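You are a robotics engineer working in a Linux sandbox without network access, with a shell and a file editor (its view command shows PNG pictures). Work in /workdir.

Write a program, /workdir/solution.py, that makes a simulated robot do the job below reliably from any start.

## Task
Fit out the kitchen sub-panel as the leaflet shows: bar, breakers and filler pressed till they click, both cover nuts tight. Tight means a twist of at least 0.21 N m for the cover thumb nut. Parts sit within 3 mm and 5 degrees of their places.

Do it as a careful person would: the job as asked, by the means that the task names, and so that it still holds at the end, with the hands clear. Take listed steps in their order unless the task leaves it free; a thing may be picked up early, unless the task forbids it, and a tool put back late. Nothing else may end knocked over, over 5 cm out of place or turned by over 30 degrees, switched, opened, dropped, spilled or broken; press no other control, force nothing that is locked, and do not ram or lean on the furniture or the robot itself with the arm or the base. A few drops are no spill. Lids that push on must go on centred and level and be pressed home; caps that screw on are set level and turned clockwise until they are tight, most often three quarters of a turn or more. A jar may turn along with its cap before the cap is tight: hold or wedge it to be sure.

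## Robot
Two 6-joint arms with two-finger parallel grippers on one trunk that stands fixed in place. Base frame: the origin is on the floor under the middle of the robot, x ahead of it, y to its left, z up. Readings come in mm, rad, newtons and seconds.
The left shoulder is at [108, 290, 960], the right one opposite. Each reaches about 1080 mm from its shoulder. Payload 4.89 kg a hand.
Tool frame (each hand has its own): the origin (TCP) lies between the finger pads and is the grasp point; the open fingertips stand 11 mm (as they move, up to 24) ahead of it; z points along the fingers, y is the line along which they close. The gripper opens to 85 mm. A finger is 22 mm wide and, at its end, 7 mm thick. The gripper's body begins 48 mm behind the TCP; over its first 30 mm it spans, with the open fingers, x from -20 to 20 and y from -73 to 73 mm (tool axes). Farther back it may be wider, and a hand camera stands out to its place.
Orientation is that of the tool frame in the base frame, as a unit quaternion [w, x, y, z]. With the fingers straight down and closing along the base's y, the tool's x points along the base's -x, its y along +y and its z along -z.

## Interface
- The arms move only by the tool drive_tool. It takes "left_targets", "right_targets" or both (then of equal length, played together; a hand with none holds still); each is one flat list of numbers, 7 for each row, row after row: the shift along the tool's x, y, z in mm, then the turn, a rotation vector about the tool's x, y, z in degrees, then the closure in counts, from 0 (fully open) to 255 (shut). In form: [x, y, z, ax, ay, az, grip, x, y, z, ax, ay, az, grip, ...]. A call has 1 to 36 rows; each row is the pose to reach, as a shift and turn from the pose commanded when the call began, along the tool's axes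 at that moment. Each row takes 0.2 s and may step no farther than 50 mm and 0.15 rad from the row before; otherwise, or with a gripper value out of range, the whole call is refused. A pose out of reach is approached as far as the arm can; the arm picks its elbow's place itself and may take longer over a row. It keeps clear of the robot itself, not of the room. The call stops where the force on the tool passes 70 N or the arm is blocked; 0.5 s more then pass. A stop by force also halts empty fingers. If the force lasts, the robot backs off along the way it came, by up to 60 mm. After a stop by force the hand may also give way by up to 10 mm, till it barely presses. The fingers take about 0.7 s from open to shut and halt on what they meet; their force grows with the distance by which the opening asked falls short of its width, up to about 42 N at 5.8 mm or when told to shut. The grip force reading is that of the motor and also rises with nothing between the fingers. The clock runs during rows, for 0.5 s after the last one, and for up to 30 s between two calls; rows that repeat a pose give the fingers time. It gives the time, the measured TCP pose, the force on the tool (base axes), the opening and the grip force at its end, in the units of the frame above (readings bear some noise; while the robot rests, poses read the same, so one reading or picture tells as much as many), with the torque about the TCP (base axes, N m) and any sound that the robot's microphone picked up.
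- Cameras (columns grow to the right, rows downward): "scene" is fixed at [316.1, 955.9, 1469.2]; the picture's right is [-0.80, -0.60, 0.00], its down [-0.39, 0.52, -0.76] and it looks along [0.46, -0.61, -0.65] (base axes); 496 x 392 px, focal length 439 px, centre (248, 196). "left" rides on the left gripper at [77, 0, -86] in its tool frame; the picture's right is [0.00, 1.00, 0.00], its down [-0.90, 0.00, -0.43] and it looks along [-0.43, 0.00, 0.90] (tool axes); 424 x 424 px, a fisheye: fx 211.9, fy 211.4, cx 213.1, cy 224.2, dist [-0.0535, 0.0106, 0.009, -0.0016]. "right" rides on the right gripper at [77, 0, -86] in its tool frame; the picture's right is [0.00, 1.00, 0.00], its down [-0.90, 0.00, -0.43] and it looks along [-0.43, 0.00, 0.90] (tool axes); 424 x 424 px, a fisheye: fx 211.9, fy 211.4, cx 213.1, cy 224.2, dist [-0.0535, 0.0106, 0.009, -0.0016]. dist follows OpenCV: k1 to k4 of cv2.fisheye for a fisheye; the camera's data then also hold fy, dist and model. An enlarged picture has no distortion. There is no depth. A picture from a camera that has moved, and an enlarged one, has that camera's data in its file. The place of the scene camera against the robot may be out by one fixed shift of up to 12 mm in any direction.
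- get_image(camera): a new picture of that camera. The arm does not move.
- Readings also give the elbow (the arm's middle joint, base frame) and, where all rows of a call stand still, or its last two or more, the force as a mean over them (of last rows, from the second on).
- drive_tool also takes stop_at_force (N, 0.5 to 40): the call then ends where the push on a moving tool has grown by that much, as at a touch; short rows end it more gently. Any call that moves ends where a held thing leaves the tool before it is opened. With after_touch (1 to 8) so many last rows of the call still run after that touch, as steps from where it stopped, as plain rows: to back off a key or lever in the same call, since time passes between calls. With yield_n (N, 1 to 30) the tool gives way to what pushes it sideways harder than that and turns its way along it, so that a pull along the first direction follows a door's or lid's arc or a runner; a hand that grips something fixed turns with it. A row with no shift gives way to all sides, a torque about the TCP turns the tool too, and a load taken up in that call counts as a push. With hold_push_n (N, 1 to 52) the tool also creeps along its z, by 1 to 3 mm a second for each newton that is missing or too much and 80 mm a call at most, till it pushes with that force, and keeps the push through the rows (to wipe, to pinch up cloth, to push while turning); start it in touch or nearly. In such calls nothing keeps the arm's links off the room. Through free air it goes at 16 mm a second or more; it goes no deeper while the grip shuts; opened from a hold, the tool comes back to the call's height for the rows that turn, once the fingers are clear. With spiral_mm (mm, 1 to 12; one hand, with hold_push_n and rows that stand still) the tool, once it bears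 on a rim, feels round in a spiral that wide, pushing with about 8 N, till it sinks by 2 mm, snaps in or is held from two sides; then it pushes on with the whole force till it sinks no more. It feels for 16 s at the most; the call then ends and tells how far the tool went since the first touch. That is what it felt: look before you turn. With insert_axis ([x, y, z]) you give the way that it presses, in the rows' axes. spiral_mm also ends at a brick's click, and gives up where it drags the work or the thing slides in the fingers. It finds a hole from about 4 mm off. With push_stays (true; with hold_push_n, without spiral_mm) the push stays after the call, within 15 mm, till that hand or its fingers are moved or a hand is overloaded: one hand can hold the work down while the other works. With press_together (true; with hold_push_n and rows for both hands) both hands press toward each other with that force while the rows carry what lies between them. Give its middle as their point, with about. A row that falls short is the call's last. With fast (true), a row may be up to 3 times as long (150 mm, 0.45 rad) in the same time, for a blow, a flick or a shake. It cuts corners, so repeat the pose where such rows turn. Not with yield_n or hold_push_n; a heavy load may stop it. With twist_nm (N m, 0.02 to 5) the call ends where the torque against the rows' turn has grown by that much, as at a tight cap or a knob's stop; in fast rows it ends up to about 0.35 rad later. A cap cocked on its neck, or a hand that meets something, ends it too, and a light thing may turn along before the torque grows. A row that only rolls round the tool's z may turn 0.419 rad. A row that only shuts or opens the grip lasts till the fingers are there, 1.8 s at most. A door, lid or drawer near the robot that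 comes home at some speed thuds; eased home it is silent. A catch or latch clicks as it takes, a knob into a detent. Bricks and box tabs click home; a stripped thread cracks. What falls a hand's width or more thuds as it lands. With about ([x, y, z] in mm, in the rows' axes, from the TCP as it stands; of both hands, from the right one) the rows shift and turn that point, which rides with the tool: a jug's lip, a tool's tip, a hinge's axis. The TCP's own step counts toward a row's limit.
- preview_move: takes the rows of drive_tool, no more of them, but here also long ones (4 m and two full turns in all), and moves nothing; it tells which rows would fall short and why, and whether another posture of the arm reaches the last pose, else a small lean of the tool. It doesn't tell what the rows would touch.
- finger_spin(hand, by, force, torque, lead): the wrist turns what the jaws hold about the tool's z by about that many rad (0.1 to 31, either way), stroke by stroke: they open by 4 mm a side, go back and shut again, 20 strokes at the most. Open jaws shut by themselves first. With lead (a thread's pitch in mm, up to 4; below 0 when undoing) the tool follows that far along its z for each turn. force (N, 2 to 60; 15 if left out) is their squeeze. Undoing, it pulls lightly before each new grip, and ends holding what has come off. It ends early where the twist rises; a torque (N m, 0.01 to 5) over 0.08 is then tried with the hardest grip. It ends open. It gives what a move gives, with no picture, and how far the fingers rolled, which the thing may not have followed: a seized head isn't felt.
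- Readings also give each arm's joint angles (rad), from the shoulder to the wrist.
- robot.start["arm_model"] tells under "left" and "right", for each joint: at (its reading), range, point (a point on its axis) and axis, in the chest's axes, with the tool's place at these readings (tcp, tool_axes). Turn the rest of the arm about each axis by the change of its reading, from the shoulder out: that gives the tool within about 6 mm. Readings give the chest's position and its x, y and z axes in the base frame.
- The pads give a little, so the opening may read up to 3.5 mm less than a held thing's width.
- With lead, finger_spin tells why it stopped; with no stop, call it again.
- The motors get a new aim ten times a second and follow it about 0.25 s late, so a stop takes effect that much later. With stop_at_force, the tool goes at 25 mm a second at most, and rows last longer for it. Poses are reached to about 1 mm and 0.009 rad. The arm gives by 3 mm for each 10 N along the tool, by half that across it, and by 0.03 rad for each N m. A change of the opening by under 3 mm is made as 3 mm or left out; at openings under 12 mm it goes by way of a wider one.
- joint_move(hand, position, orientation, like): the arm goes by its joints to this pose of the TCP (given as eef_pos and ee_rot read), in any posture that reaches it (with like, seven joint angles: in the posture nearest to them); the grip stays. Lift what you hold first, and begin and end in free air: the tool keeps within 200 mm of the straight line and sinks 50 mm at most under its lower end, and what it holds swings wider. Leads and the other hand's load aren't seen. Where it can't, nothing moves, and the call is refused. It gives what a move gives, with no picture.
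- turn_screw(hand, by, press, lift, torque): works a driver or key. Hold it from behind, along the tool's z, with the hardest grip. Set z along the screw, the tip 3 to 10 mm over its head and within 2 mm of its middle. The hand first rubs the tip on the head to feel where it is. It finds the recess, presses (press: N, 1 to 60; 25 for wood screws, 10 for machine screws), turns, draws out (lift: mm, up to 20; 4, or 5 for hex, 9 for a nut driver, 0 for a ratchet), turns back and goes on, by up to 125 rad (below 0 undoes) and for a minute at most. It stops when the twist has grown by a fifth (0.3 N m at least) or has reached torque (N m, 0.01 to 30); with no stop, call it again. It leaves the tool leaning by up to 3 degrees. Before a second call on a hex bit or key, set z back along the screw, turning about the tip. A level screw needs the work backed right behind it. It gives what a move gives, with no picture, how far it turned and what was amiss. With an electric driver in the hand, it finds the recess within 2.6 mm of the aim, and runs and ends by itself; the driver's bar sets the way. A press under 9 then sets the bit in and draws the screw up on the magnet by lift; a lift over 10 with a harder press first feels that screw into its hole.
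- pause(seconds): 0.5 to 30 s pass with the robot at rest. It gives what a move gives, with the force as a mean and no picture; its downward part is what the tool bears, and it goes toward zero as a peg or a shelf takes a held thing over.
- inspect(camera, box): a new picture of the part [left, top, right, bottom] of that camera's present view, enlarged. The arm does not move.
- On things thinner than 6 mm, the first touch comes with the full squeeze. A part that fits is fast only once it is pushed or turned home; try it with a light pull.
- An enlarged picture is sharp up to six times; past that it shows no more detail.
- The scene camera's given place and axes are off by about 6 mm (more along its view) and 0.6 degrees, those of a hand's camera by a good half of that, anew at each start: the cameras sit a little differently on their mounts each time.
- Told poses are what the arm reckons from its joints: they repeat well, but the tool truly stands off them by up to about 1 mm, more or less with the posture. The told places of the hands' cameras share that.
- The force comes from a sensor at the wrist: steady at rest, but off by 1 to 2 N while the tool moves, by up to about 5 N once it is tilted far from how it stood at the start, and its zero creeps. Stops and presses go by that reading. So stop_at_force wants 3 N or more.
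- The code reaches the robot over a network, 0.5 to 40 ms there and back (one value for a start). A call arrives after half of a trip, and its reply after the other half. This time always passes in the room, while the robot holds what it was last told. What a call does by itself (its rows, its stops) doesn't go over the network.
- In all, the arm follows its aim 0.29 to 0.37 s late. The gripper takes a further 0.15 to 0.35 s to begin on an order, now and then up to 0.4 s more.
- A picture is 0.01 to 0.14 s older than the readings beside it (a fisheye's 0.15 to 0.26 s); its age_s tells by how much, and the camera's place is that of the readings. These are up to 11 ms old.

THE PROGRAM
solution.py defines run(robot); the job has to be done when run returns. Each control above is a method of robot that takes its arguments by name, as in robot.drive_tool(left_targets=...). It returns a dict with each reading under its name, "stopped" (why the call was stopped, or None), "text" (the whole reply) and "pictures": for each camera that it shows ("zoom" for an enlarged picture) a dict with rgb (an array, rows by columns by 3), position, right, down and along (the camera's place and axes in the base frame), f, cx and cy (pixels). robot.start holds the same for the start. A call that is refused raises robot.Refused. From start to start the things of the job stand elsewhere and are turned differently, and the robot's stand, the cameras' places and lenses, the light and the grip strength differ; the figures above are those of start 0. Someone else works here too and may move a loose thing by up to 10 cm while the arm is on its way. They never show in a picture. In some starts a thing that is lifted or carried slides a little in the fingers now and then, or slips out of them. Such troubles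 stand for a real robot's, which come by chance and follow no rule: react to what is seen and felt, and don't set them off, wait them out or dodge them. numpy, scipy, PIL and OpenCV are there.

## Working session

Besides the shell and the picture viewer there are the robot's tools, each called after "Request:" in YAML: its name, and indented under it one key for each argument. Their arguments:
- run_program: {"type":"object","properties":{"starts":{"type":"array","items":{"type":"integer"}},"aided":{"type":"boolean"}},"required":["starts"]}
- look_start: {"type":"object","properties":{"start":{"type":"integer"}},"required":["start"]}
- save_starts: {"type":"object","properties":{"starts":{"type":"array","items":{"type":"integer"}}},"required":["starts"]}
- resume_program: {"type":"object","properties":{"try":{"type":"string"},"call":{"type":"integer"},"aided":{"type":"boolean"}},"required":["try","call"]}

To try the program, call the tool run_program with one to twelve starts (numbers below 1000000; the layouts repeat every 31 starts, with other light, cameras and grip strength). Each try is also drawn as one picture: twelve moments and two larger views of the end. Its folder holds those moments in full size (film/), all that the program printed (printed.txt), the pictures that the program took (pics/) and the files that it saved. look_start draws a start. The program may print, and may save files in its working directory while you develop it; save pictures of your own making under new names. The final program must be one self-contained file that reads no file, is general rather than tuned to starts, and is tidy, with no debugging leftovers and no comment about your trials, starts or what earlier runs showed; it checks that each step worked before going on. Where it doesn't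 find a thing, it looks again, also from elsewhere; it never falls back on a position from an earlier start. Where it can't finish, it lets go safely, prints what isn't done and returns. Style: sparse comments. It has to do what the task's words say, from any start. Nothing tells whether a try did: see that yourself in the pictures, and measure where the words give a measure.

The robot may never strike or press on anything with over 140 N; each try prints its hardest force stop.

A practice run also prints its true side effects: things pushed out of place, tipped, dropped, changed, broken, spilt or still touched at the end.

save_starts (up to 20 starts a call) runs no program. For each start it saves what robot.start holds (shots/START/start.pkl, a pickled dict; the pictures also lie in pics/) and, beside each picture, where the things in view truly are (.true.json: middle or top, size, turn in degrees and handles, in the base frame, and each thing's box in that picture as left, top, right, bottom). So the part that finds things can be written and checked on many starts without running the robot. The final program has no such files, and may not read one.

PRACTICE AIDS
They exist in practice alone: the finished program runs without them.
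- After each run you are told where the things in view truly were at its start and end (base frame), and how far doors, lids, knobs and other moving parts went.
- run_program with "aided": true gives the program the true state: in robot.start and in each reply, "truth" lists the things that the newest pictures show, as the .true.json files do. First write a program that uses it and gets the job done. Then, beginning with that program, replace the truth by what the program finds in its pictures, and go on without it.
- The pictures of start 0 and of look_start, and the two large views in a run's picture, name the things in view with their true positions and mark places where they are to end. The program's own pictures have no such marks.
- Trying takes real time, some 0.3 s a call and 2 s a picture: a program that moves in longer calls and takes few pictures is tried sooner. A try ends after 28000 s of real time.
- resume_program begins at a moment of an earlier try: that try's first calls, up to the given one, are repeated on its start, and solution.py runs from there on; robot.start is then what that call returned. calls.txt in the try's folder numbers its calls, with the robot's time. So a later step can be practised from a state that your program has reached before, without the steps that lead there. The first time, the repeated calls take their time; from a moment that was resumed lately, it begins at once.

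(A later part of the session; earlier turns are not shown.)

```bash
cd /workdir && cat src/h_find.py src/i_plan.py
```

```text
from g_fit import *  #DEV
# ---------------------------------------------------------------- finding loose parts

GOOD = 0.64


class Thing:
    def __init__(self, kind, T):
        self.kind, self.T = kind, T

    @property
    def solid(self):
        return self.kind.solid.at(self.T)

    @property
    def middle(self):
        return apply(self.T, self.kind.middle)

    @property
    def tilt(self):
        return angle_between(self.T[:3, 2], EZ)


def hints(colour, views, points, known):
    """For each point, how much the views agree that something new of a tone is there. known begins with board and table."""
    total, count = np.zeros((2, len(points)))
    for view in views:
        uv, depth = view.project(points)
        i = np.nonzero(view.inside(uv))[0]
        if not len(i):
            continue
        rows, columns = view.pixels(uv[i])
        size = int(7 * view.f / np.median(depth[i])) | 1
        tone = cv2.blur(view.tones[colour], (size, size))[rows, columns] / 255
        grid = np.stack(np.meshgrid(*(np.arange(3, n + 3, 6) for n in view.size)), -1)
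        far, what = (a.reshape(grid.shape[:2])[rows // 6, columns // 6]
                     for a in (known + view.screen).grown(2).cast(view.T[:3, 3], view.rays(grid.reshape(-1, 2))))
        free = norm(points[i] - view.T[:3, 3], axis=1) < far + 1
        if colour == GREY:
            dark = cv2.blur(view.tones[DARK], (size, size))[rows, columns] / 255
            tone = np.select([what == 0, what == 1], [tone, np.maximum(dark, 0.25 * tone)], np.minimum(tone, 0.4))
        total[i] += free * np.log(0.1 + tone)
        count[i] += free
    return np.where(count >= 2, np.exp((total - 0.7) / (count + 0.7)), 0)


def judge(kind, R, p, views, blur):
    """Rates many poses at once, by edges within about blur and by tones."""
    edges, i = kind.edges, np.arange(len(kind.edges.p))[::1 + len(kind.edges.p) // 100]
    points = np.vstack([edges.p[i], kind.spots]).astype(np.float32)
    sums = np.zeros((4, len(p)))
    for view in views:
        C = inv(view.T)
        turned, placed = (C[:3, :3] @ R).astype(np.float32), apply(C, p).astype(np.float32)
        eye = -(placed[:, None] @ turned)[:, 0]
        X, t = points @ turned.transpose(0, 2, 1) + placed[:, None], edges.t[i].astype(np.float32) @ turned.transpose(0, 2, 1)
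        flat = X[..., :2] / X[..., 2:]
        uv = flat * view.f + view.centre.astype(np.float32)
        inside, (rows, columns), n = view.inside(uv), view.pixels(uv), len(i)
        a, b, c = ((eye @ normal.T - (at * normal).sum(1)) / placed[:, 2:] for at, normal in
                   ((edges.p[i], edges.n[i]), (edges.p[i], edges.m[i]), (kind.spots, kind.normals)))
        seen = inside[:, :n] & np.where(edges.rim[i], a * b < 0, np.maximum(a, b) > 0.12)
        along = t[..., :2] - flat[:, :n] * t[..., 2:]
        way = np.rint(np.arctan2(along[..., 1], along[..., 0]) * (8 / np.pi)).astype(np.intp) % 8
        off = view.contours[way, rows[:, :n], columns[:, :n]] * placed[:, 2:] / (4 * view.f * blur)
        weight = inside[:, n:] * np.maximum(c, 0) * np.where(kind.tones == kind.colour, 2, 1)
        sums += ((seen / (1 + off * off)).sum(1), seen.sum(1),
                 (weight * view.tones[kind.tones, rows[:, n:], columns[:, n:]]).sum(1) / 255, weight.sum(1))
    return sums[0] / (sums[1] + 5) + 0.7 * sums[2] / (sums[3] + 3)


def rate(kind, T, views, screen, reaches=(3, 2, 1.4, 1), **limits):
    """The fitted pose and a grade from 0 to 1, by its edges and its tones."""
    T, share = refine(kind, T, views, screen, reaches, **limits)
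    spots, agree = apply(T, kind.spots), np.zeros((2, 2))
    for view in views:
        eye, uv = view.T[:3, 3], view.project(spots)[0]
        seen = view.inside(uv) & ((unit(eye - spots) * (kind.normals @ T[:3, :3].T)).sum(1) > 0.25)
        seen &= ~(kind.solid.at(T).grown(-0.5) + screen + view.screen).hide(eye, spots)
        tone = view.tones[(kind.tones, *view.pixels(uv))] / 255
        agree += [(tone[m].sum(), m.sum()) for m in (seen, seen & (kind.tones == kind.colour))]
    return T, share * min(1, (agree[:, 0] / (agree[:, 1] + 1)).min() / 0.7)


def best_twin(kind, T, views, screen):
    """The best fit among a pose and those that look much like it."""
    best = rate(kind, T, views, screen)
    for _ in range(3):
        other = max((rate(kind, best[0] @ twin, views, screen) for twin in kind.twins), key=lambda fit: fit[1], default=best)
        if other[1] <= best[1] + 0.002:
            break
        best = other
    return best


def hunt(kind, part, near, views, known, tumbled=False):
    """The pose that fits best with a part (a box) of the kind near a point, and its grade."""
    views = [v for v in views if v.inside(v.project(near)[0], 10)]
    clear = [v for v in views if not (known + v.screen).hide(v.T[:3, 3], near[None])[0]]
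    clear = sorted(clear, key=lambda v: norm(v.T[:3, 3] - near) / v.f * (1 + norm(v.project(near)[0] - v.centre) / 300))[:4]
    if len(clear) < 2:
        return None, 0.0
    rng = np.random.default_rng(1)
    count = 1800
    rests = np.array([kind.resting(rest) for rest in kind.rests])[rng.integers(len(kind.rests), size=count)]
    R = Rotation.from_rotvec(np.outer(rng.uniform(0, 2 * np.pi, count), EZ)).as_matrix() @ rests[:, :3, :3]
    mark = near + (R @ (rng.uniform(-0.6, 0.6, (count, 3, 1)) * part.h.T))[..., 0] + rng.normal(size=(count, 3)) * 2
    if tumbled:
        R = Rotation.from_quat(rng.normal(size=(count, 4))).as_matrix()
    else:
        floor = near[2] - min(known.cast(near, -EZ[None])[0][0], 70)
        mark[:, 2] = floor + rests[:, 2, :3] @ part.c[0] + rests[:, 2, 3] + rng.uniform(-4, 8, count).clip(0)
    for keep, blur, spread in ((60, 5, 3.5), (40, 4, 2.5), (24, 3, 1.6), (12, 2, 1), (3, 1.5, 0)):
        order = np.argsort(-judge(kind, R, mark - R @ part.c[0], clear, blur))[:600]
        R, mark = R[order], mark[order]
        chosen = []
        for n in range(len(R)):
            if len(chosen) < keep and all(norm(mark[n] - mark[m]) + 25 * norm(R[n] - R[m]) > 8 for m in chosen):
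                chosen.append(n)
        R, mark = R[chosen], mark[chosen]
        if spread:
            parent = np.arange(900) % len(R)
            noise = rng.normal(size=(900, 6)) * spread * (np.arange(900) >= len(R))[:, None] * rng.uniform(0.3, 1.2, (900, 1))
            R, mark = Rotation.from_rotvec(noise[:, :3] / min(kind.radius, 35) * 1.5).as_matrix() @ R[parent], mark[parent] + noise[:, 3:]
    screen = known.grown(-1)
    T, grade = max((rate(kind, pose(m - r @ part.c[0], r), views, screen) for r, m in zip(R, mark)), key=lambda fit: fit[1])
    return best_twin(kind, T, views, screen) if grade > 0.25 else (T, grade)


def plausible(thing, known):
    """Whether a thing rests on something without being inside it."""
    return -7 < thing.solid.clearance(known) < 3.5


def recognise(wanted, views, points, known, tumbled=False):
    """Things of the wanted names that lie among the points."""
    wanted, found = list(wanted), []
    for colour in (GREEN, RED, BLUE, GREY):
        strength, untried, misses = None, np.ones(len(points)), 0
        while misses < 8:
            rivals = [(KINDS[name], part) for name in sorted(set(wanted)) for part, tone in KINDS[name].marks
                      if tone == colour or max(tone, colour) < RED]
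            if rivals and strength is None:
                strength = hints(colour, views, points, known)
            if not rivals or (strength * untried).max() < 0.3:
                break
            k = (strength * untried).argmax()
            seed = points[k]
            for _ in range(3):
                near = norm((points - seed) * (1, 1, 0.4), axis=1) < 22
                seed = np.average(points[near], 0, strength[near] ** 4 + 1e-9)
            untried[near] = untried[k] = 0
            best, best_grade = None, GOOD
            for kind, part in rivals:
                T, grade = hunt(kind, part, seed, views, known, tumbled)
                note('  hunt', kind.name, seed.round(), float(grade), '' if T is None else Thing(kind, T).solid.clearance(known))  #DEV
                if grade > best_grade and plausible(Thing(kind, T), known):
                    best, best_grade = Thing(kind, T), grade
            if best is None:
                misses += 1
            else:
                wanted.remove(best.kind.name)
                found.append(best)
                known, strength = known + best.solid, None
    return found


from h_find import *  #DEV
# ---------------------------------------------------------------- planning grasps

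STEEPEST = 62
LEANS = [turn(axis, sign * angle) for angle in (20, 35, 50, 70, 90) for axis in (EY, EX) for sign in (1, -1)]


@functools.lru_cache(maxsize=None)
def pinch_grasps(kind):
    """The ways in which the pads can lie on a kind's faces, in groups of one orientation, the firmest first."""
    groups = []
    for axis, span in kind.pinches:
        s, closing = np.reshape(span, (3, 2)).astype(float), np.eye(3)[axis]
        width = s[axis, 1] - s[axis, 0]
        s[axis] = s[axis].mean()
        face = np.array(list(itertools.product(*(np.arange(lo + 0.5, hi + 0.01) if hi > lo else [lo] for lo, hi in s))))
        fingers = jaws(int(width) + 4).at(shift(z=-fingertip(int(width) + 4)))
        for angle in np.arange(0, 360, 7.5 if kind.name == "nut" else 15):
            z = turn(closing, angle)[:3, (axis + 2) % 3]
            A, group = frame(s.mean(1), z, cross(closing, z)), []
            x, _, depth = apply(inv(A), face).T
            for u, tip in itertools.product(np.linspace(-1, 1, 7) * max(x.max() - 7, 4),
                                            depth.min() + np.r_[6:19:1.5, 20:36:3]):
                under = (np.abs(x - u) < 11) & (depth < tip)
                if (under.sum() > min(130, 0.45 * len(face)) and tip < depth.max() + 6
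                        and fingers.at(A @ shift(u, 0, tip)).clearance(kind.solid) > 1.4):
                    merit = min(under.sum() / min(280, len(face)), 1) - norm(face[under].mean(0) - kind.middle) / 100
                    group.append((merit - abs(u) / 1000, A @ shift(u, 0, tip - fingertip(width))))
            group.sort(key=lambda pair: -pair[0])
            for spin, flip in itertools.product(range(0, 180, 20) if kind.name == "nut" else [0], (0, 180)):
                S, F = turn(EZ, spin), turn(EZ, flip)
                groups.append([Grasp(S @ G @ F, width, merit) for merit, G in group])
    return [group for group in groups if group]


def slope(T):
    return angle_between(T[:3, 2], -EZ)


def levelled(kind, T):
    """The pose turned about its middle into the nearest one that it can rest in."""
    up = max((T[:3, :3] @ rest[2, :3] for rest in kind.rests), key=lambda v: v[2])
    return nudge(T, np.r_[0, 0, 0, unit(cross(up, EZ)) * np.radians(angle_between(up, EZ))], apply(T, kind.middle))


class Access:
    """How a hand gets at a thing: the grasp, the opening, and the shift that takes it into free air."""

    def __init__(self, thing, grasp, opening, away):
        self.thing, self.grasp, self.opening, self.away = thing, grasp, opening, away
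        self.T = thing.T @ grasp.G


class Planner:
    """Finds how to get hold of a kind of thing, setting it down and taking it anew where need be."""

    def __init__(self, hand, kind, board, others, margin):
        self.hand, self.kind, self.board = hand, kind, board
        self.ground, self.others = FIXTURES[:2].at(board), others.grown(margin)
        self.obstacles = self.ground + self.others

    def access(self, thing, grasp):
        T, hand = thing.T @ grasp.G, self.hand
        if jaws(int(grasp.width)).at(T).clearance(self.obstacles, 2) < 1 or hand.room(T, self.obstacles, hand.palm) < 5:
            return None
        around, solid = self.obstacles + thing.solid, thing.solid
        tight = min(solid.clearance(self.others), 0) - 0.5
        for extra, way in itertools.product((20, 14) if grasp.rough else (14, 8), (EZ, unit(EZ + hand.inward(T) / 2), -T[:3, 2])):
            opening, found = int(min(grasp.width + extra, 85)), None
            for distance in range(0, 170, 10):
                move = pose(way * distance)
                empty, load = jaws(opening).at(move @ T).clearance(around), solid.at(move).clearance(self.others)
                if empty < 1 or load < tight or hand.room(move @ T, self.obstacles, hand.palm, 3) < 5:
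                    break
                if distance >= 30 and min(empty, load) > 11:
                    found = Access(thing, grasp, opening, way * distance)
                    if solid.at(move).clearance(CLUTTER.at(self.board)) > 8:
                        break
            if found:
                return found
        return None

    def accesses(self, thing, groups, sag=None, rest=None):
        """The grasps that work, the better ones first.

        With sag they are rough ones, made as if the thing were turned by it. With rest they also suit setting it down so.
        """
        poses = [thing.T @ (np.eye(4) if sag is None else sag)] + ([] if rest is None else [self.kind.resting(rest)])
        rated = [(group[0].merit - sum((a / 70) ** 2 for a in slopes), group) for group in groups
                 for slopes in [[slope(P @ group[0].G) for P in poses]] if max(slopes) < STEEPEST]
        for _, group in sorted(rated, key=lambda pair: -pair[0]):
            if self.hand.room(poses[0] @ group[0].G, self.obstacles, self.hand.palm, -20) < -25:
                continue
            tips = jaws(int(group[0].width))[:4]
            grasps = (g if sag is None else Grasp(sag @ g.G, g.width, g.merit, True) for g in group
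                      if rest is None or tips.at(poses[1] @ g.G).corners()[:, 2].min() > 1.2)
            yield from itertools.islice(filter(None, (self.access(thing, g) for g in grasps)), 2)

    def direct(self, thing):
        """An access that leads to fitting the thing without setting it down again."""
        for grasp in sorted(self.kind.holds, key=lambda g: (abs(g.G[1, 3]), -(thing.T @ g.G @ DOWN)[0, 0])):
            found = slope(thing.T @ grasp.G) < 25 and self.access(thing, grasp)
            if found:
                return found
        if self.kind.name == "bar":
            groups = [group for group in pinch_grasps(self.kind) if abs(group[0].G[1, 2]) < 0.55]
            return next((found for sag in self.sags(thing) for found in self.accesses(thing, groups, sag)), None)
        return None

    def spots(self):
        """Roomy places on the board within easy reach."""
        rated, mark = [], Boxes.spans([(-1, 1, -1, 1, 4, 30)])
        if self.kind.name == "cover":
            return [self.board @ shift(x, y) for y in (293, 280, -280) for x in (-46, -20, -60)]
        for x, y in itertools.product(range(-180, 100, 10), range(-370, 400, 15)):
            P = self.board @ shift(x, y)
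            if norm((P[:3, 3] - self.hand.arm.base)[:2]) < 870:
                room = min(mark.at(P).clearance(self.others, 70), x - BOARD[0] - 5, y - BOARD[2] - 5)
                rated.append((room + 0.05 * min(x, -100), P))
        chosen = []
        for room, P in sorted(rated, key=lambda pair: -pair[0]):
            if room > 5 and len(chosen) < 10 and all(gap(P, other)[0] > 40 for other in chosen):
                chosen.append(P)
        return chosen

    def places(self, rest):
        """The thing at the spots where it has room, each with the spot's rank."""
        for (rank, P), yaw in itertools.product(enumerate(self.spots), range(0, 360, 30)):
            thing = Thing(self.kind, P @ self.kind.resting(rest, yaw))
            corners = apply(inv(self.board), thing.solid.corners())
            if thing.solid.clearance(self.others) > 4 and np.all(corners[:, :2] > (BOARD[0] + 8, BOARD[2] + 8)):
                yield rank, thing

    def setting_down(self, places, grasp):
        """Accesses to the places, first those that are roomy and have the hand point away from the shoulder."""
        def awkward(place):
            T = place[1].T @ grasp.G
            return 0.3 * place[0] + T[:3, 2] @ self.hand.inward(T) - 0.1 * (T @ DOWN)[0, 0]

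        return filter(None, (self.access(thing, grasp) for _, thing in sorted(places, key=awkward)))

    def sags(self, thing):
        yield None
        flat = inv(thing.T) @ levelled(self.kind, thing.T)
        if gap(flat, np.eye(4))[1] > 8:
            yield flat
        if self.kind.name == "bar":
            yield from (flat @ shift(z=10) @ turn(EY, roll) @ shift(z=-10) for roll in (-12, 12, -24, 24))

    def transfer(self, thing, depth, rests=None):
        """Where to take and where to leave a thing so that it can be fitted after so many transfers (any, for 0)."""
        kind = self.kind
        for sag, rest in itertools.product(self.sags(thing), rests or kind.rests[:1 if depth == 1 else None]):
            settle, places, leads_on = np.eye(4) if sag is None else sag, None, {}
            for take in itertools.islice(self.accesses(thing, pinch_grasps(kind), sag, rest), 16):
                places = list(self.places(rest @ inv(settle))) if places is None else places
                for leave in self.setting_down([p for p in places if leads_on.get(p[1], True)], take.grasp):
                    if depth and leave.thing not in leads_on:
                        lying = Thing(kind, leave.thing.T @ settle)
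                        leads_on[leave.thing] = self.direct(lying) if depth == 1 else self.transfer(lying, depth - 1)
                    if leads_on.get(leave.thing, True):
                        return take, leave
        return None
```

```bash
cd /workdir && cat src/j_bench.py src/k_handle.py
```

```text
from i_plan import *  #DEV
# ---------------------------------------------------------------- keeping track of the bench

PARTS = ["bar", *(name for name, _ in LEAFLET), "cover", "filler", "nut", "nut"]
PARK = shift(480, -480, 1100) @ DOWN
FLAT = (20, 20, 0.01, 0.01, 0.01, 10)


class Bench:
    """Where things are, as the left hand's camera has seen them."""

    def __init__(self, robot):
        self.link = Link(robot)
        self.left, self.right = Hand(self.link, "left"), Hand(self.link, "right")
        self.board = self.box = self.held = self.seen = self.last = None
        self.loose, self.fitted = [], []

    @property
    def missing(self):
        there = [thing.kind.name for thing in [*self.loose, *self.fitted, self.held] if thing]
        return list((collections.Counter(PARTS) - collections.Counter(there)).elements())

    def standing(self, *without):
        things = [thing for thing in [self.box, *self.loose, *self.fitted] if thing not in without]
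        return FIXTURES[2:].at(self.board) + Boxes.join(thing.solid for thing in things)

    def known(self, *without):
        return FIXTURES[:2].at(self.board) + self.standing(*without)

    def around(self, hand):
        """What a hand has to keep clear of."""
        other = (self.right if hand is self.left else self.left).body() or Boxes()
        if self.box is None:
            return [Boxes.spans([(550, 1300, -900, 900, 0, 900)]), other]
        return [self.known(), CLUTTER.at(self.board), other]

    def go(self, hand, T):
        hand.travel(T, *self.around(hand))

    # -- looking

    def look(self, point, span, distance, count, without=()):
        """Pictures of a point from directions as far apart as can be, with as little as can be in the way."""
        hand, options = self.left, []
        obstacles, screen = Boxes.join(self.around(hand)), self.standing(*without)
        near = point + np.array([(0, 0, 12), (15, 0, 12), (-15, 0, 12), (0, 15, 12), (0, -15, 12)])
        for tilt, azimuth in [(0, 0), *itertools.product((14, 26, 38, 50), range(0, 360, 30))]:
            back = direction(azimuth, tilt)
            T = hand.viewpoint(point, back, distance, obstacles, 0)
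            if T is not None:
                options.append((back, T, 0.8 * max(0, tilt - 26) + 25 * screen.hide(point + back * distance, near).mean()))

        def worth(choice):
            apart = min((angle_between(a[0], b[0]) for a, b in itertools.combinations(choice, 2)), default=0)
            return min(apart, 55) - sum(option[2] for option in choice)

        views = []
        choice = max(itertools.combinations(options, min(count, len(options))), key=worth)
        for _, T, _ in sorted(choice, key=lambda option: gap(option[1], hand.T)[0]):
            self.go(hand, T)
            views.append(hand.snap(point, span))
        return views

    def find_box(self):
        """Finds the box, and corrects the camera's mount and colours on it."""
        hand, rough = self.left, None
        for x, y in itertools.product((740, 620), (330, 130, 530, -50)):
            self.go(hand, shift(x, y, 1100) @ turn(EY, -20) @ DOWN)
            wide = hand.snap(np.array([x + 110, y, 770.0]), 600)
            rough = spot_box(wide)
            if rough is not None:
                break
        else:
            raise Trouble("the box was not found")
        self.board, self.box, apparent = rough, Thing(KINDS["box"], rough), {}
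        for y, azimuth, tilt, distance, yaw in ((0, 180, 25, 400, 0), (70, 110, 30, 260, -80), (-70, 150, 25, 250, -90),
                                                (-70, -140, 30, 260, 70), (70, -120, 20, 240, 90), (0, 180, 10, 250, 0)):
            point = apply(rough, (30, y, 35))
            T = hand.viewpoint(point, direction(azimuth, tilt), distance, Boxes.join(self.around(hand)), yaw)
            if T is not None:
                self.go(hand, T)
                view = hand.snap(point, 380 if distance > 300 else 220)
                apparent[view] = spot_box(view, rough)
        views = [view for view, T in apparent.items() if T is not None]
        if len(views) < 4:
            raise Trouble("the box was not seen from enough sides")
        T, share = refine(self.box.kind, rough, views, reaches=(1.5, 2, 2, 1.5, 1, 1, 0.8), slack=LEVEL, apparent=apparent)
        note('box', T[:3, 3], heading(T), share, len(views))  #DEV
        if share < 0.5:
            raise Trouble("the box does not look as it should")
        self.board = self.box.T = T
        hand.grey[:] = measure_grey(wide, T)

    def find_cover(self):
        for x, y in ((-46, 293), (-46, 450), (-150, 0), (-46, -293)):
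            views = self.look(apply(self.board, (x, y, 15)), 460, 420, 2)
            for rough in filter(lambda T: T is not None, (spot_cover(view, self.board[2, 3] + 15) for view in views)):
                T, grade = rate(KINDS["cover"], rough, views, self.box.solid, (6, 5, 4, 3, 2, 1.5, 1, 1))
                note('cover', apply(inv(self.board), T[:3, 3]), heading(T), grade)  #DEV
                if grade > 0.5:
                    return self.loose.append(Thing(KINDS["cover"], T))

    def gather(self, views, points, tumbled):
        """Adds the missing parts that the views show among the points."""
        self.recheck(views, [])
        wanted = [name for name in self.missing if name != "cover"]
        for thing in recognise(wanted, views, points, self.known(), tumbled):
            self.loose.append(thing)
            self.tidy(thing, views)
            note('found', thing.kind.name, apply(inv(self.board), thing.middle), thing.tilt)  #DEV

    def survey(self, spots, area, heights, tumbled=(False,)):
        views = [view for x, y in spots for view in self.look(apply(self.board, (x, y, 20)), 270, 320, 3)]
        points = np.array(list(itertools.product(np.arange(*area[:2], 6), np.arange(*area[2:], 6), heights)))
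        for option in tumbled:
            self.gather(views, apply(self.board, points), option)

    def search(self, name, last=None):
        """Looks for a missing part: round its last place, where the parts are laid out, then all over the table."""
        if name == "cover":
            return self.find_cover()
        low, high = (4, 12, 20, 28, 52), (-3, 6, 15, 27, 39, 52, 66, 84)
        beside = [(-165, 110), (-165, -40), (-165, -190), (-165, -330), (-20, -290), (110, -290)]
        rounds = [(beside, (-270, 230, -430, 200), low, (False,)),
                  ([(x, y) for x in (-190, -50, 90) for y in range(-400, 461, 170)], (-290, 260, -520, 560), high, (False, True))]
        if last is not None:
            x, y, _ = apply(inv(self.board), last)
            area = (x - 170, x + 170, y - 170, y + 170)
            rounds[:0] = [([(x, y)], area, high, (False, True)),
                          ([(max(x + dx, -200), y + dy) for dx in (-70, 70) for dy in (-80, 80)], area, high, (False, True))]
        count = self.missing.count(name)
        for plan in rounds:
            self.survey(*plan)
            if self.missing.count(name) < count:
                return

    def tidy(self, thing, views):
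        """Sets a thing that stands on the board exactly level, and a nut's x axis level in any case."""
        T, kind = thing.T, thing.kind
        if thing.tilt < (7 if kind.name == "nut" else 2.5) and abs(T[2, 3] - self.board[2, 3]) < 2:
            level = shift(*(thing.middle - kind.middle * EZ)[:2], self.board[2, 3]) @ turn(EZ, heading(T))
            thing.T = refine(kind, level, views, self.standing(thing).grown(-1), (1.4, 1, 1), FLAT)[0]
        elif kind.name == "nut":
            thing.T = frame(T[:3, 3], T[:3, 2], cross(EZ + 0.01 * EX, T[:3, 2]))

    def recheck(self, views, things):
        """Fits the things anew, and drops those, and any others in plain view, that are not where they were."""
        for thing in list(self.loose):
            kind, screen = thing.kind, self.known(thing).grown(-1)
            shown = [v for v in views if len(v.visible(kind.edges, kind.solid, thing.T, screen)) > 0.25 * len(kind.edges.p)]
            if thing not in things and len(shown) < 2:
                continue
            T, grade = rate(kind, thing.T, views, screen)
            if grade < 0.72 or gap(T, thing.T)[0] > 1.5 or (kind.name == "bar" and thing in things):
                T, grade = best_twin(kind, T, views, screen)
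            if grade < (0.85 if thing in things else GOOD) and kind.name != "cover":
                part = kind.marks[0][0]
                again = hunt(kind, part, apply(thing.T, part.c[0]), views, self.known(thing))
                T, grade = again if again[1] > grade + 0.03 else (T, grade)
            note('  recheck', kind.name, grade, *gap(T if T is not None else thing.T, thing.T), '*' * (thing in things))  #DEV
            if grade < (0.55 if thing in things or gap(T, thing.T)[0] > 3 else 0.4):
                self.loose.remove(thing)
            elif thing in things or gap(T, thing.T)[0] > 2:
                thing.T = T
                self.tidy(thing, views)

    def review(self, thing):
        """Takes a close look at a loose thing. False if it has gone."""
        span = max(150, 2.4 * thing.kind.radius)
        self.recheck(self.look(thing.middle, span, max(230, 0.8 * span), 2 + (span > 155), [thing]), [thing])
        return thing in self.loose


from j_bench import *  #DEV
# ---------------------------------------------------------------- handling parts

SLIDING, SWIVELLING = (6, 0.1, 6, 0.01, 0.01, 0.01), (6, 0.1, 6, 0.01, 8, 0.01)


class Handler(Bench):
    """Takes things up, turns them and sets them down.

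    held is the thing that the carrier has, at in_hand in its tool frame; seen is where the left camera last saw it there.
    """

    def hold(self, hand, thing, T):
        """Notes that a hand carries a thing, which is at T."""
        self.held, self.carrier, self.in_hand = thing, hand, inv(hand.T) @ T
        for each in (self.left, self.right):
            each.load = thing.kind.solid.at(self.in_hand) if each is hand else Boxes()

    @property
    def carried(self):
        return self.carrier.T @ self.in_hand

    def check_hold(self):
        if self.carrier.width < 5:
            raise Trouble(f"the {self.held.kind.name} slipped out")

    def release(self, opening):
        thing, hand = self.held, self.carrier
        thing.T = self.carried
        hand.load, self.held, self.seen = Boxes(), None, None
        hand.grip(opening)
        return thing

    def take(self, access):
        hand, thing, grasp = self.left, access.thing, access.grasp
        hover = pose(access.away) @ access.T
        self.go(hand, hover)
        view = hand.snap(thing.middle, np.clip(2.4 * thing.kind.radius, 120, 240))
        T, grade = rate(thing.kind, thing.T, [view], self.known(thing).grown(-1), slack=(3, 3, 0.3, 0.3, 0.3, 3))
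        note('  hover', grade, *gap(T, thing.T))  #DEV
        if grade < 0.4 or norm(apply(T, thing.kind.middle) - thing.middle) > 2.5:
            raise Trouble(f"the {thing.kind.name} has moved")
        self.close_in(hand, hover, access.T, grasp, access.opening)
        self.loose.remove(thing)
        self.hold(hand, thing, self.centred(hand, thing.T, grasp))
        self.grasp, self.seen = grasp, None
        if not grasp.rough:
            self.memorise()
        hand.glide(hover, 12)

    def close_in(self, hand, hover, T, grasp, opening):
        """Goes from the hover to a pose and grips. Backs out if that fails."""
        hand.grip(opening)
        touched = hand.feel(T, 6)
        if not touched:
            hand.grip(0)
        note('shut', hand.width, grasp.width)  #DEV
        if touched or not -4 - 9 * grasp.rough < hand.width - grasp.width < 2 + 4 * grasp.rough:
            hand.grip(opening)
            hand.glide(hover, 15)
            raise Trouble("the fingers met something on their way" if touched else "the fingers did not close on the part")

    @staticmethod
    def centred(hand, T, grasp):
        """Where a thing at T comes to be once the pads have closed on it."""
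        off = inv(T @ grasp.G) @ hand.T
        return hand.T @ inv(grasp.G @ shift(off[0, 3], 0, off[2, 3]) @ pose(R=rotation(rotvec(off) * EY)))

    # -- watching what the left hand holds

    def glance(self):
        """Takes a picture of the held thing. Returns a function that fits its place in the hand to that."""
        kind = self.held.kind
        view = self.left.snap(apply(self.carried, kind.middle), np.clip(2.2 * kind.radius, 70, 170))

        def fit(start, slack, **options):
            T, share = refine(kind, view.tool @ start, [view], slack=slack, axes=view.tool[:3, :3], **options)
            return inv(view.tool) @ T, share

        return fit

    def memorise(self):
        seen, share = self.glance()(self.in_hand, SLIDING, reaches=(2, 1.4, 1, 1))
        note('  sight', self.held.kind.name, share, (seen - self.in_hand)[:3, 3])  #DEV
        good = share > 0.5 and within(seen, self.in_hand, 3, 1)
        self.seen = seen if good else self.in_hand
        self.in_hand = shift(x=0.6 * (self.seen - self.in_hand)[0, 3]) @ self.in_hand

    def watch(self):
        """Makes sure of the load, and allows for a slide between the pads where the picture clearly shows one."""
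        self.check_hold()
        if self.seen is None:
            return
        fit = self.glance()
        now, share = fit(self.seen, SLIDING, reaches=())
        note('  watch', share)  #DEV
        for slack, angles in ((SLIDING, (0,)), (SWIVELLING, (0, -8, 8, -16, 16, -26, 26))):
            if share < 0.8:
                fits = [fit(shift(x, 0, z) @ turn(EY, angle) @ self.seen, slack)
                        for x, z, angle in itertools.product((0, -4, 4), (0, 4, 8, -4), angles)]
                other, merit = max(((T, s - 0.004 * sum(gap(T, self.seen))) for T, s in fits), key=lambda pair: pair[1])
                if merit > max(share + 0.12, 0.5):
                    now, share = other, merit
        if not within(now, self.seen, 0.5, 0.5):  #DEV
            note('SLIDE', self.held.kind.name, share, (now - self.seen)[:3, 3], gap(now, self.seen)[1], 'down', -self.left.T[2, :3])  #DEV
        self.hold(self.left, self.held, self.left.T @ now @ inv(self.seen) @ self.in_hand)
        self.seen = now

    # -- setting down

    def leave(self, access):
        hand, T = self.carrier, access.T
        self.go(hand, pose(access.away) @ T)
        self.watch()
        corrected = access.thing.T @ inv(self.in_hand)
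        if hand.room(corrected, self.known(), jaws(int(hand.width)) + hand.palm, 0) > 0:
            T = corrected
        hover = pose(access.away) @ T
        if not within(hover, hand.aimed, 2, 2):
            hand.glide(hover)
        if not hand.feel(shift(z=1) @ T, 4):
            hand.feel(shift(z=-4) @ T, 3)
        self.check_hold()
        thing = self.release(access.opening)
        thing.T = access.thing.T
        self.loose.append(thing)
        hand.glide(hover, 12)

    def put_down(self):
        """Sets the held thing on the board, upright if that can be."""
        hand, kind = self.carrier, self.held.kind
        grasp, opening = Grasp(inv(self.in_hand), hand.width), int(min(hand.width + 14, 85))
        planner, outfit = Planner(hand, kind, self.board, self.standing(), 1), jaws(opening) + hand.palm
        for rest in kind.rests + LEANS:
            for _, place in planner.places(rest):
                access = Access(place, grasp, opening, 90 * EZ)
                if all(hand.room(shift(z=z) @ access.T, planner.obstacles, outfit) > 0.5 for z in (0, 30, 60, 90)):
                    return self.leave(access)
        raise Trouble(f"there is no place for the {kind.name}")

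    # -- getting hold of a part

    def planner(self, thing, margin, *more):
        return Planner(self.left, thing.kind, self.board, Boxes.join([self.standing(thing), *more]), margin)

    def plan(self, things):
        """The next move toward fitting one of the things: where to take it, and where to leave it, if anywhere."""
        for depth, margin, thing in itertools.product(range(3), (3, 0.5), things):
            planner = self.planner(thing, margin)
            move = planner.transfer(thing, depth) if depth else (planner.direct(thing), None)
            if move and move[0]:
                return move
        for thing in things:
            move = self.planner(thing, 0.5).transfer(thing, 0, LEANS + thing.kind.rests) or self.clearing(thing)
            if move:
                return move
        return None

    def clearing(self, thing):
        """A move that takes a neighbour out of a thing's way."""
        others = [(other.solid.clearance(thing.solid, 60), n) for n, other in enumerate(self.loose)
                  if other is not thing and other.kind.name != "cover"]
        for other in (self.loose[n] for distance, n in sorted(others) if distance < 60):
            planner = self.planner(other, 0.5)
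            planner.spots = self.planner(other, 0.5, Boxes.spans([(-90, 90, -90, 90, -30, 0)]).at(pose(thing.middle))).spots
            move = planner.transfer(other, 0)
            if move:
                return move
        return None

    def fetch(self, name):
        """Gets a part into the left hand, held as it is to be fitted."""
        for _ in range(8):
            if self.left.width < 80:
                self.left.grip(85)
            if all(thing.kind.name != name for thing in self.loose):
                self.search(name, self.last)
            things = [thing for thing in self.loose if thing.kind.name == name]
            if not things:
                raise Trouble(f"the {name} was not found")
            move = self.plan(things)
            thing = move[0].thing if move else things[0]
            self.last = thing.middle
            if not self.review(thing):
                self.search(thing.kind.name, self.last)
                continue
            move = self.plan([thing] if thing in things else [other for other in things if other in self.loose])
            if not move:
                raise Trouble(f"there is no way to take the {name}")
            take, leave = move
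            note('MOVE', take.thing.kind.name, apply(inv(self.board), take.thing.middle), 'tilt', take.thing.tilt, 'w', take.grasp.width, take.opening, 'slope', slope(take.T), 'rough' * take.grasp.rough, *([] if leave is None else [apply(inv(self.board), leave.thing.middle), leave.thing.tilt]))  #DEV
            self.take(take)
            if leave:
                self.leave(leave)
                continue
            if take.grasp not in thing.kind.holds:
                self.hand_over()
                self.take_back()
            return
        raise Trouble(f"the {name} could not be set upright")

    # -- turning the bar over between the hands

    def meeting(self, taker, roll, grasps):
        """A pose of the bar between the hands, rolled from screws up, and the grasp for the hand that takes it there."""
        giver, obstacles = self.carrier, self.known() + CLUTTER.at(self.board)
        for height, pitch, (x, y), swing, end, grasp in itertools.product(
                (140, 180, 240), (30, 15, 45), ((-120, -220), (-130, -130)), (0, -20, 20), (0, 180), grasps):
            point = apply(self.board, (x, y, height))
            back = self.right.arm.base - point
            T = (pose(point) @ turn(EZ, np.degrees(np.arctan2(-back[0], back[1])) + swing) @ turn(EX, pitch)
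                 @ turn(EZ, end) @ turn(EY, -roll) @ shift(z=-10))
            pairs = ((giver.body(T @ inv(self.in_hand) @ shift(z=-a), giver.palm + jaws(36), 20),
                      taker.body(T @ grasp.G @ shift(z=-b), taker.palm + jaws(32), 20)) for a, b in ((0, 0), (0, 60), (60, 0)))
            if all(a and b and a.clearance(b) > 5 and (a + b + self.held.kind.solid.at(T)).clearance(obstacles) > 12
                   for a, b in pairs):
                return T, grasp
        raise Trouble("the hands cannot meet")

    def find_roll(self):
        """Corrects how a roughly gripped bar lies in the left hand."""
        fit = self.glance()
        T, share = max((fit(self.in_hand @ shift(z=10) @ turn(EY, roll) @ shift(z=-10), (4, 2, 3, 10, 8, 0.5))
                        for roll in range(-45, 61, 15)), key=lambda pair: pair[1])
        note('  roll', share, (inv(self.in_hand) @ T)[:3, 3], np.degrees(rotvec(inv(self.in_hand) @ T)))  #DEV
        if share > 0.5:
            self.hold(self.left, self.held, self.left.T @ T)

    def hand_over(self):
        """Passes the bar to the right hand, which takes it by one end."""
        if self.grasp.rough:
            self.find_roll()
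        grasps = [Grasp(shift(z=10) @ turn(EZ, end) @ frame((0, 43 + fingertip(12), 0), -EY, EZ) @ turn(EZ, flip), 12)
                  for end, flip in itertools.product((0, 180), repeat=2)]
        T, grasp = self.meeting(self.right, np.degrees(np.arctan2(-self.in_hand[2, 0], -self.in_hand[2, 2])), grasps)
        self.go(self.left, T @ inv(self.in_hand))
        self.watch()
        if self.grasp.rough:
            self.find_roll()
        self.pass_to(self.right, grasp, 34)
        self.left.grip(85)

    def take_back(self):
        """Has the right hand turn the bar screws up, and takes it over with the left."""
        right, thing = self.right, self.held
        for _ in range(3):
            S, grasp = self.meeting(self.left, 0, thing.kind.holds[:2])
            self.go(right, S @ inv(self.in_hand))
            views = self.look(apply(self.carried, thing.kind.middle), 170, 200, 3)
            self.check_hold()
            T, grade = best_twin(thing.kind, self.carried, views, right.body(outfit=right.palm + jaws(12)))
            if grade < 0.75:
                T, grade = max((T, grade), hunt(thing.kind, thing.kind.solid, apply(S, thing.kind.middle), views,
                                                right.body(outfit=right.palm + jaws(12)), True), key=lambda fit: fit[1])
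            note('  in right', grade, (inv(self.carried) @ T)[:3, 3], np.degrees(rotvec(inv(self.carried) @ T)))  #DEV
            if grade > 0.5:
                self.hold(right, thing, T)
                if within(T, S, 15, 12):
                    self.pass_to(self.left, grasp, 28)
                    self.grasp = grasp
                    self.memorise()
                    return self.go(right, PARK)
        raise Trouble("the bar was not seen in the right hand")

    def pass_to(self, hand, grasp, opening):
        T, giver = self.carried, self.carrier
        hover = T @ grasp.G @ shift(z=-60)
        self.go(hand, hover)
        self.check_hold()
        self.close_in(hand, hover, T @ grasp.G, grasp, opening)
        self.hold(hand, self.release(36), self.centred(hand, T, grasp))
        giver.glide(giver.aimed @ shift(z=-60), 15)
```

```bash
cd /workdir && cat src/l_job.py; cat tmp/hooks.py tmp/build.py tmp/tr.sh tmp/off.py tmp/t1.py
```

```text
from k_handle import *  #DEV
# ---------------------------------------------------------------- the job

TIGHT = 0.3


class Step:
    """A part and its seat in the box's frame.

    From clear above the seat it comes down by feel; a touch higher than sunk above it is one on a rim.
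    It may sit at any of the yaws.
    """

    def __init__(self, title, name, seat, clear, sunk, yaws=(0,)):
        self.title, self.name, self.seat, self.clear, self.sunk, self.yaws = title, name, seat, clear, sunk, yaws


STEPS = [Step("neutral bar", "bar", shift(58, 0, 23), 11, 2.9, (0, 180)),
         *(Step(f"{name} breaker in slot {int(slot) + 1}", name, shift(-32.7, slot_y(slot), 12.5), 66, 4) for name, slot in LEAFLET),
         Step("cover", "cover", shift(z=58), 28, 2.5),
         Step("filler plate", "filler", shift(-32.7, slot_y(FILLER_SLOT), 52), 33, 4, (0, 180)),
         *(Step(f"{side} thumb nut", "nut", shift(x, y, 61.5), 19, 10, range(0, 360, 30))
           for side, (x, y) in zip(("left", "right"), STUDS))]


class Fitter(Handler):
    def begin(self):
        self.go(self.right, PARK)
        self.find_box()
        self.find_cover()
        self.search("bar")

    def locate_box(self, views):
        """Corrects the place of the box and of all that is in it. False if too little of it was found."""
        screen = Boxes.join(thing.solid for thing in self.fitted) + self.left.load.at(self.left.T)
        T, share = refine(self.box.kind, self.box.T, views, screen.grown(1), slack=(2, 2, 0.01, 0.01, 0.01, 0.3))
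        note('  box', (T - self.box.T)[:3, 3], heading(T) - heading(self.box.T), share)  #DEV
        if share > 0.55:
            move = T @ inv(self.box.T)
            for thing in [self.box, *self.fitted]:
                thing.T = move @ thing.T
        return share > 0.55

    def target(self, step):
        """The held part's pose in its seat; it leans a little where that lies at the end of the arm's reach."""
        hand, seat = self.left, self.box.T @ step.seat
        if step.name == "filler":
            cover = next(thing for thing in self.fitted if thing.kind.name == "cover")
            seat = seat @ shift(x=(inv(seat) @ cover.T @ step.seat)[0, 3])
        for lean in np.radians(np.arange(0, 4.1, 0.5)):
            leaning = nudge(seat, np.r_[0, 0, 0, cross(EZ, hand.inward(seat)) * lean], seat[:3, 3])
            options = [(abs(q[5]), yaw) for yaw in step.yaws
                       for q in [hand.arm.solve(shift(z=step.clear) @ leaning @ turn(EZ, yaw) @ inv(self.in_hand))]
                       if q is not None]
            if options:
                return leaning @ turn(EZ, min(options)[1])
        raise Trouble("the seat is out of reach")

    def bring(self, step):
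        """Carries the part over its seat and takes a look at both."""
        hand = self.left
        goal = self.target(step) @ inv(self.in_hand)
        self.go(hand, hand.raised(goal, goal[2, 3] + 100 - step.seat[2, 3]))
        self.watch()
        if step.name not in ("cover", "filler"):
            point = (self.box.T @ step.seat)[:3, 3] if step.name == "nut" else apply(self.box.T, (30, step.seat[1, 3], 25))
            self.locate_box([hand.snap(point, 90 if step.name == "nut" else 220)])

    def landings(self, step):
        """Lets the part down, each time where its seat most likely is. Yields whenever it has gone in."""
        hand, kind = self.left, self.held.kind
        across = np.arange(-2.4, 2.5, 0.3)
        offsets = np.array(list(itertools.product(across, across, np.arange(-0.9, 1, 0.3))))
        spread = (0.7, 0.7, kind.radius * np.radians(0.2))
        belief = np.exp(-0.5 * ((offsets / spread) ** 2).sum(1))
        for attempt in range(16):
            seat, (x, y, swing) = self.target(step), offsets[belief.argmax()]
            goal = seat @ shift(x, y) @ turn(EZ, np.degrees(swing / kind.radius)) @ inv(self.in_hand)
            outfit = jaws(int(hand.width)) + hand.palm
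            if slope(goal) > 15 or hand.room(goal, self.known(), outfit, 0) < -0.5:
                raise Trouble(f"the {kind.name} is askew in the hand")
            above = shift(z=step.clear) @ goal
            if attempt:
                hand.follow([pose(2 * (hand.inward(above) + cross(EZ, hand.inward(above)))) @ above @ turn(EZ, 1.5)])
            hand.glide(above, 15)
            hand.feel(shift(z=-3) @ goal, 5, step.clear + 3, 1 + (step.clear > 40))
            self.check_hold()
            landed = inv(seat) @ self.carried
            note('landed', landed[:3, 3], np.degrees(rotvec(landed)), 'for', offsets[belief.argmax()])  #DEV
            if landed[2, 3] < step.sunk:
                yield
            missed = (*landed[:2, 3], np.radians(heading(landed)) * kind.radius)
            belief *= 1 - 0.85 * np.exp(-0.5 * ((offsets - missed) ** 2).sum(1) / 0.5 ** 2)
            hand.glide(above, 8)
            self.watch()
        raise Trouble(f"the {kind.name} did not go into its seat")

    def press(self, clicks):
        """Pushes the held part down, harder and harder, till a click has been heard."""
        hand = self.left
        for force in (25, 40):
            if self.link.clicks == clicks:
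                hand.feel(shift(z=-30) @ hand.aimed, force, 30)
        if self.link.clicks == clicks:
            hand.play([hand.aimed] * 15, hold_push_n=52)
        return self.link.clicks > clicks

    def tighten(self, step):
        """Runs the held nut down its stud. True once it holds against the whole twist."""
        hand = self.left
        for lead in (2.5, 0.5, 0, 0, 0, 0, 0):
            text = hand.spin(by=25, force=25, torque=TIGHT, lead=1.0)
            self.in_hand = inv(self.grasp.G)
            hand.glide(shift(z=lead) @ self.target(step) @ self.grasp.G)
            if "rose to the torque" in text and self.holds_twist():
                return True
        return False

    def holds_twist(self):
        hand = self.left
        hand.grip(0)
        start = hand.aimed
        stopped = hand.play([start @ turn(EZ, angle) for angle in np.arange(0.5, 18.1, 0.5)], twist_nm=TIGHT - 0.04)
        note('twist', stopped, gap(start, hand.T), hand.reading("ft_torque"))  #DEV
        firm = bool(stopped) and hand.width > 20
        hand.grip(42)
        return firm

    def settled(self, step, thing):
        """Looks whether a part that was let go is in its seat."""
        seat = self.box.T @ step.seat
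        span = np.clip(2.4 * thing.kind.radius, 110, 440)
        views = self.look(thing.middle, span, max(200, 0.8 * span), 2 + (span > 200), [thing])
        T, grade = rate(thing.kind, thing.T, views, self.known(thing).grown(-1))
        note('seated', thing.kind.name, grade, (inv(seat) @ T)[:3, 3], np.degrees(rotvec(inv(seat) @ T)))  #DEV
        thing.T = T
        return grade > 0.35 and norm((T - seat)[:3, 3]) < 2.8 and thing.tilt < 4

    def install(self, step):
        hand = self.left
        if step.name == "cover":
            self.locate_box([view for stud in STUDS for view in self.look(apply(self.box.T, (*stud, 50)), 170, 210, 2)])
        self.fetch(step.name)
        self.bring(step)
        clicks = self.link.clicks
        for _ in self.landings(step):
            if step.name in ("cover", "nut") or self.press(clicks):
                break
        done = step.name != "nut" or self.tighten(step)
        thing = self.release(self.grasp.width + 12)
        self.loose.append(thing)
        self.last = thing.middle
        hand.glide(shift(z=14) @ hand.aimed, 8)
        self.rise(hand)
        hand.grip(85)
        if not (self.settled(step, thing) and done):
            raise Trouble(f"the {step.title} is not home")
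        self.loose.remove(thing)
        self.fitted.append(thing)

    def rise(self, hand):
        height = (self.board[2, 3] if self.box else 800) + 170
        if hand.T[2, 3] < height:
            hand.glide(hand.raised(hand.aimed, height), 15)

    def recover(self):
        """Empties the hands and brings them into free air."""
        if self.held and self.carrier.width < 5:
            self.last = self.release(30).middle
        for hand in (self.left, self.right):
            self.rise(hand)
        if self.held and self.carrier is self.right:
            self.take_back()
        if self.held:
            self.put_down()
        if not within(self.right.T, PARK, 20, 10):
            self.go(self.right, PARK)

    def stand_clear(self):
        """Ends with empty hands, away from the work."""
        with contextlib.suppress(Trouble):
            self.recover()
        with contextlib.suppress(Trouble):
            if self.held:
                self.carrier.feel(shift(z=-250) @ self.carrier.aimed, 4)
                self.release(85)
                self.rise(self.carrier)

    def insist(self, action, *arguments):
        for attempt in range(6):
            try:
                if attempt:
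                    self.recover()
                return action(*arguments)
            except Trouble as trouble:
                note('TROUBLE', str(trouble))  #DEV
                print(f"{self.link.reply['time']:.0f} s: {trouble}")
        raise Trouble("giving up")


def run(robot):
    fitter, steps = Fitter(robot), list(STEPS)
    try:
        fitter.insist(fitter.begin)
        while steps:
            note('STEP', steps[0].title)  #DEV
            fitter.insist(fitter.install, steps[0])
            steps.pop(0)
    except Trouble:
        print("Not done:", ", ".join(step.title for step in steps))
    fitter.stand_clear()
import numpy as np, pickle, cv2, os
LOG=[]; VIEWS=[]; STATE={'tag':'', 'file':None,'echo':False}
def note(*a):
    s=' '.join(np.array2string(x,precision=2,suppress_small=True) if isinstance(x,np.ndarray) else ('%.2f'%x if isinstance(x,float) else str(x)) for x in a)
    if STATE['echo']: print(s)
    else:
        with open('trace.txt','a') as f: f.write(s+'\n')
N=[0]
def trace(control,args,r):
    N[0]+=1
    h='right' if 'right_targets' in args or args.get('hand')=='right' else 'left'
    rows=len(args.get(h+'_targets',[]))//7
    opts={k:v for k,v in args.items() if not k.endswith('targets')}
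    extra=[l for l in r['text'].split('\n') if not l.startswith(('left_','right_','chest','time','left joints','right joints','stops so far','hardest'))]
    note('   #%d %s %s%d t%.0f'%(N[0],control[:5],h[0],rows,r['time']),opts or '',r[h+'_eef_pos'],'F',r[h+'_force'],*(['T',r[h+'_ft_torque'],r[h+'_joint angles'][6]] if 'twist_nm' in args or control[0]=='f' else []),'w',r[h+'_grip_width'],r[h+'_gripper_force'],'STOP '+str(r['stopped']).replace('the force on the tool changed by as much as was asked; the commanded pose now lies on the row\'s line, as far along as the tool','force') if r['stopped'] else '',[e for e in extra if not e.startswith('stopped in row')] or '')
def keep(reply,hand):
    N[0]+=1
    z=dict(reply['pictures']['zoom']); z['png']=cv2.imencode('.png',np.asarray(z.pop('rgb'),np.uint8))[1]
    z.update(T=hand.T,camera=hand.camera,w=hand.width,truth=reply.get('truth'),tag=STATE['tag'],n=N[0],mount=hand.mount.copy(),grey=hand.grey.copy())
    with open('views.pkl','ab') as f: pickle.dump(z,f)
def load(path):
    out=[]
    with open(path,'rb') as f:
        while True:
            try: z=pickle.load(f)
            except EOFError: return out
            z['rgb']=cv2.imdecode(z.pop('png'),1); out.append(z)
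"""build.py [dev]: concatenates src into solution.py"""
import sys,glob,re
dev='dev' in sys.argv
out=[]
for f in sorted(glob.glob('/workdir/src/*.py')):
    for l in open(f):
        if '#DEV' in l and (not dev or re.match(r'from [a-z]_\w+ import \*',l)): continue
        out.append(l)
open('/workdir/solution.py','w').write(''.join(out).rstrip()+'\n')
print(len(out),'lines')
#!/bin/bash
# tr.sh dir [from-pattern] : events only
f=/workdir/runs/$1/trace.txt
sed -n "/${2:-^STEP}/,\$p" $f | grep -v "^   #\|  recheck [^*]*$\|  hunt\|^shut" | cut -c1-150
import sys,re,pickle,numpy as np,cv2
sys.path[:0]=['/workdir/src','/workdir/tmp']
import hooks; hooks.STATE['echo']=True
from l_job import *
from mont import mont
class Run:
    def __init__(s,name):
        s.dir='/workdir/runs/'+name; s.raw={v['n']:v for v in hooks.load(s.dir+'/views.pkl')}
        s.lines=open(s.dir+'/trace.txt').read().split('\n')
        m=[l for l in s.lines if l.startswith('box [')][0]; f=[float(x) for x in re.findall(r'-?\d+\.?\d*',m)]
        s.box=pose(f[:3])@turn(EZ,f[3]); last=s.raw[max(s.raw)]; s.mount=last['mount']; s.grey=last.get('grey')
        if s.grey is None:
            s.grey=np.full(3,45.); s.grey=measure_grey(s.view(min(s.raw)),s.box)
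        s.start=int(name.split('start')[1])
    def view(s,n):
        z=s.raw[n]; tool=camera_pose(z)@inv(z['camera'])
        return View(z,tool,s.mount,s.grey,jaws(round(min(z['w'],85))).at(tool).grown(1.5))
    def before(s,pattern,count=1,k=0):
        last=0; hits=[]
        for l in s.lines:
            m=re.match(r'   #(\d+)',l)
            if m: last=int(m[1])
            elif re.search(pattern,l): hits.append(last)
        ns=[n for n in sorted(s.raw) if n<=hits[k]+1]
        return ns[-count:]
    def hand(s,name='left'):
        class R: start=pickle.load(open(f'/workdir/shots/{s.start%31}/start.pkl','rb'))
        return Hand(Link(R),name)
def draw(view,things,screen=Boxes()):
    im=(255*(np.clip(view.image,0,255)/255.)**.75).astype(np.uint8)[:,:,::-1].copy()
    for (kind,T),c in zip(things,[(0,255,0),(0,0,255),(255,255,0),(255,0,255)]*9):
        i=view.visible(kind.edges,kind.solid,T,screen); e=kind.edges
        for a,b in zip(view.project(apply(T,e.p[i]-e.t[i]*.6))[0],view.project(apply(T,e.p[i]+e.t[i]*.6))[0]):
            cv2.line(im,tuple((a*16).astype(int)),tuple((b*16).astype(int)),c,1,cv2.LINE_AA,4)
    return im
def plan(view,B,z,x0,x1,y0,y1,s=2):
    y,x=np.meshgrid(np.arange(y1,y0,-1/s),np.arange(x1,x0,-1/s))
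    uv=view.project(apply(B,np.stack([x,y,0*x+z],-1).reshape(-1,3)))[0].reshape(x.shape+(2,)).astype(np.float32)
    im=(255*(cv2.remap(view.image,uv,None,cv2.INTER_LINEAR)/255)**.75).astype(np.uint8)[:,:,::-1].copy()
    for v in range(int(np.ceil(x0/50)*50),x1,50): cv2.line(im,(0,int((x1-v)*s)),(12,int((x1-v)*s)),(0,255,0)); cv2.putText(im,str(v),(14,int((x1-v)*s)+4),0,.4,(0,255,0))
    for v in range(int(np.ceil(y0/50)*50),y1,50): cv2.line(im,(int((y1-v)*s),0),(int((y1-v)*s),12),(0,255,0)); cv2.putText(im,str(v),(int((y1-v)*s)-12,24),0,.4,(0,255,0))
    return im
from off import *
import time
r=Run('020_start2')
class R: start=pickle.load(open('/workdir/shots/2/start.pkl','rb'))
b=Fitter(R); b.board=r.box; b.box=Thing(KINDS['box'],r.box); b.fitted=[Thing(KINDS['cover'],r.box@shift(z=58))]
V=[r.view(n) for n in (392,394,396)]; K=KINDS['filler']
T,g=hunt(K,K.marks[0][0],np.array([717,356,773.]),V,b.known(),True); th=Thing(K,T); b.loose=[th]; print(g,th.tilt,(inv(r.box)@T).round(2))
t=time.time(); m=b.plan([th]); print(time.time()-t,m and (m[0].grasp.width,slope(m[0].T),m[1].thing.tilt,slope(m[1].T)))
```

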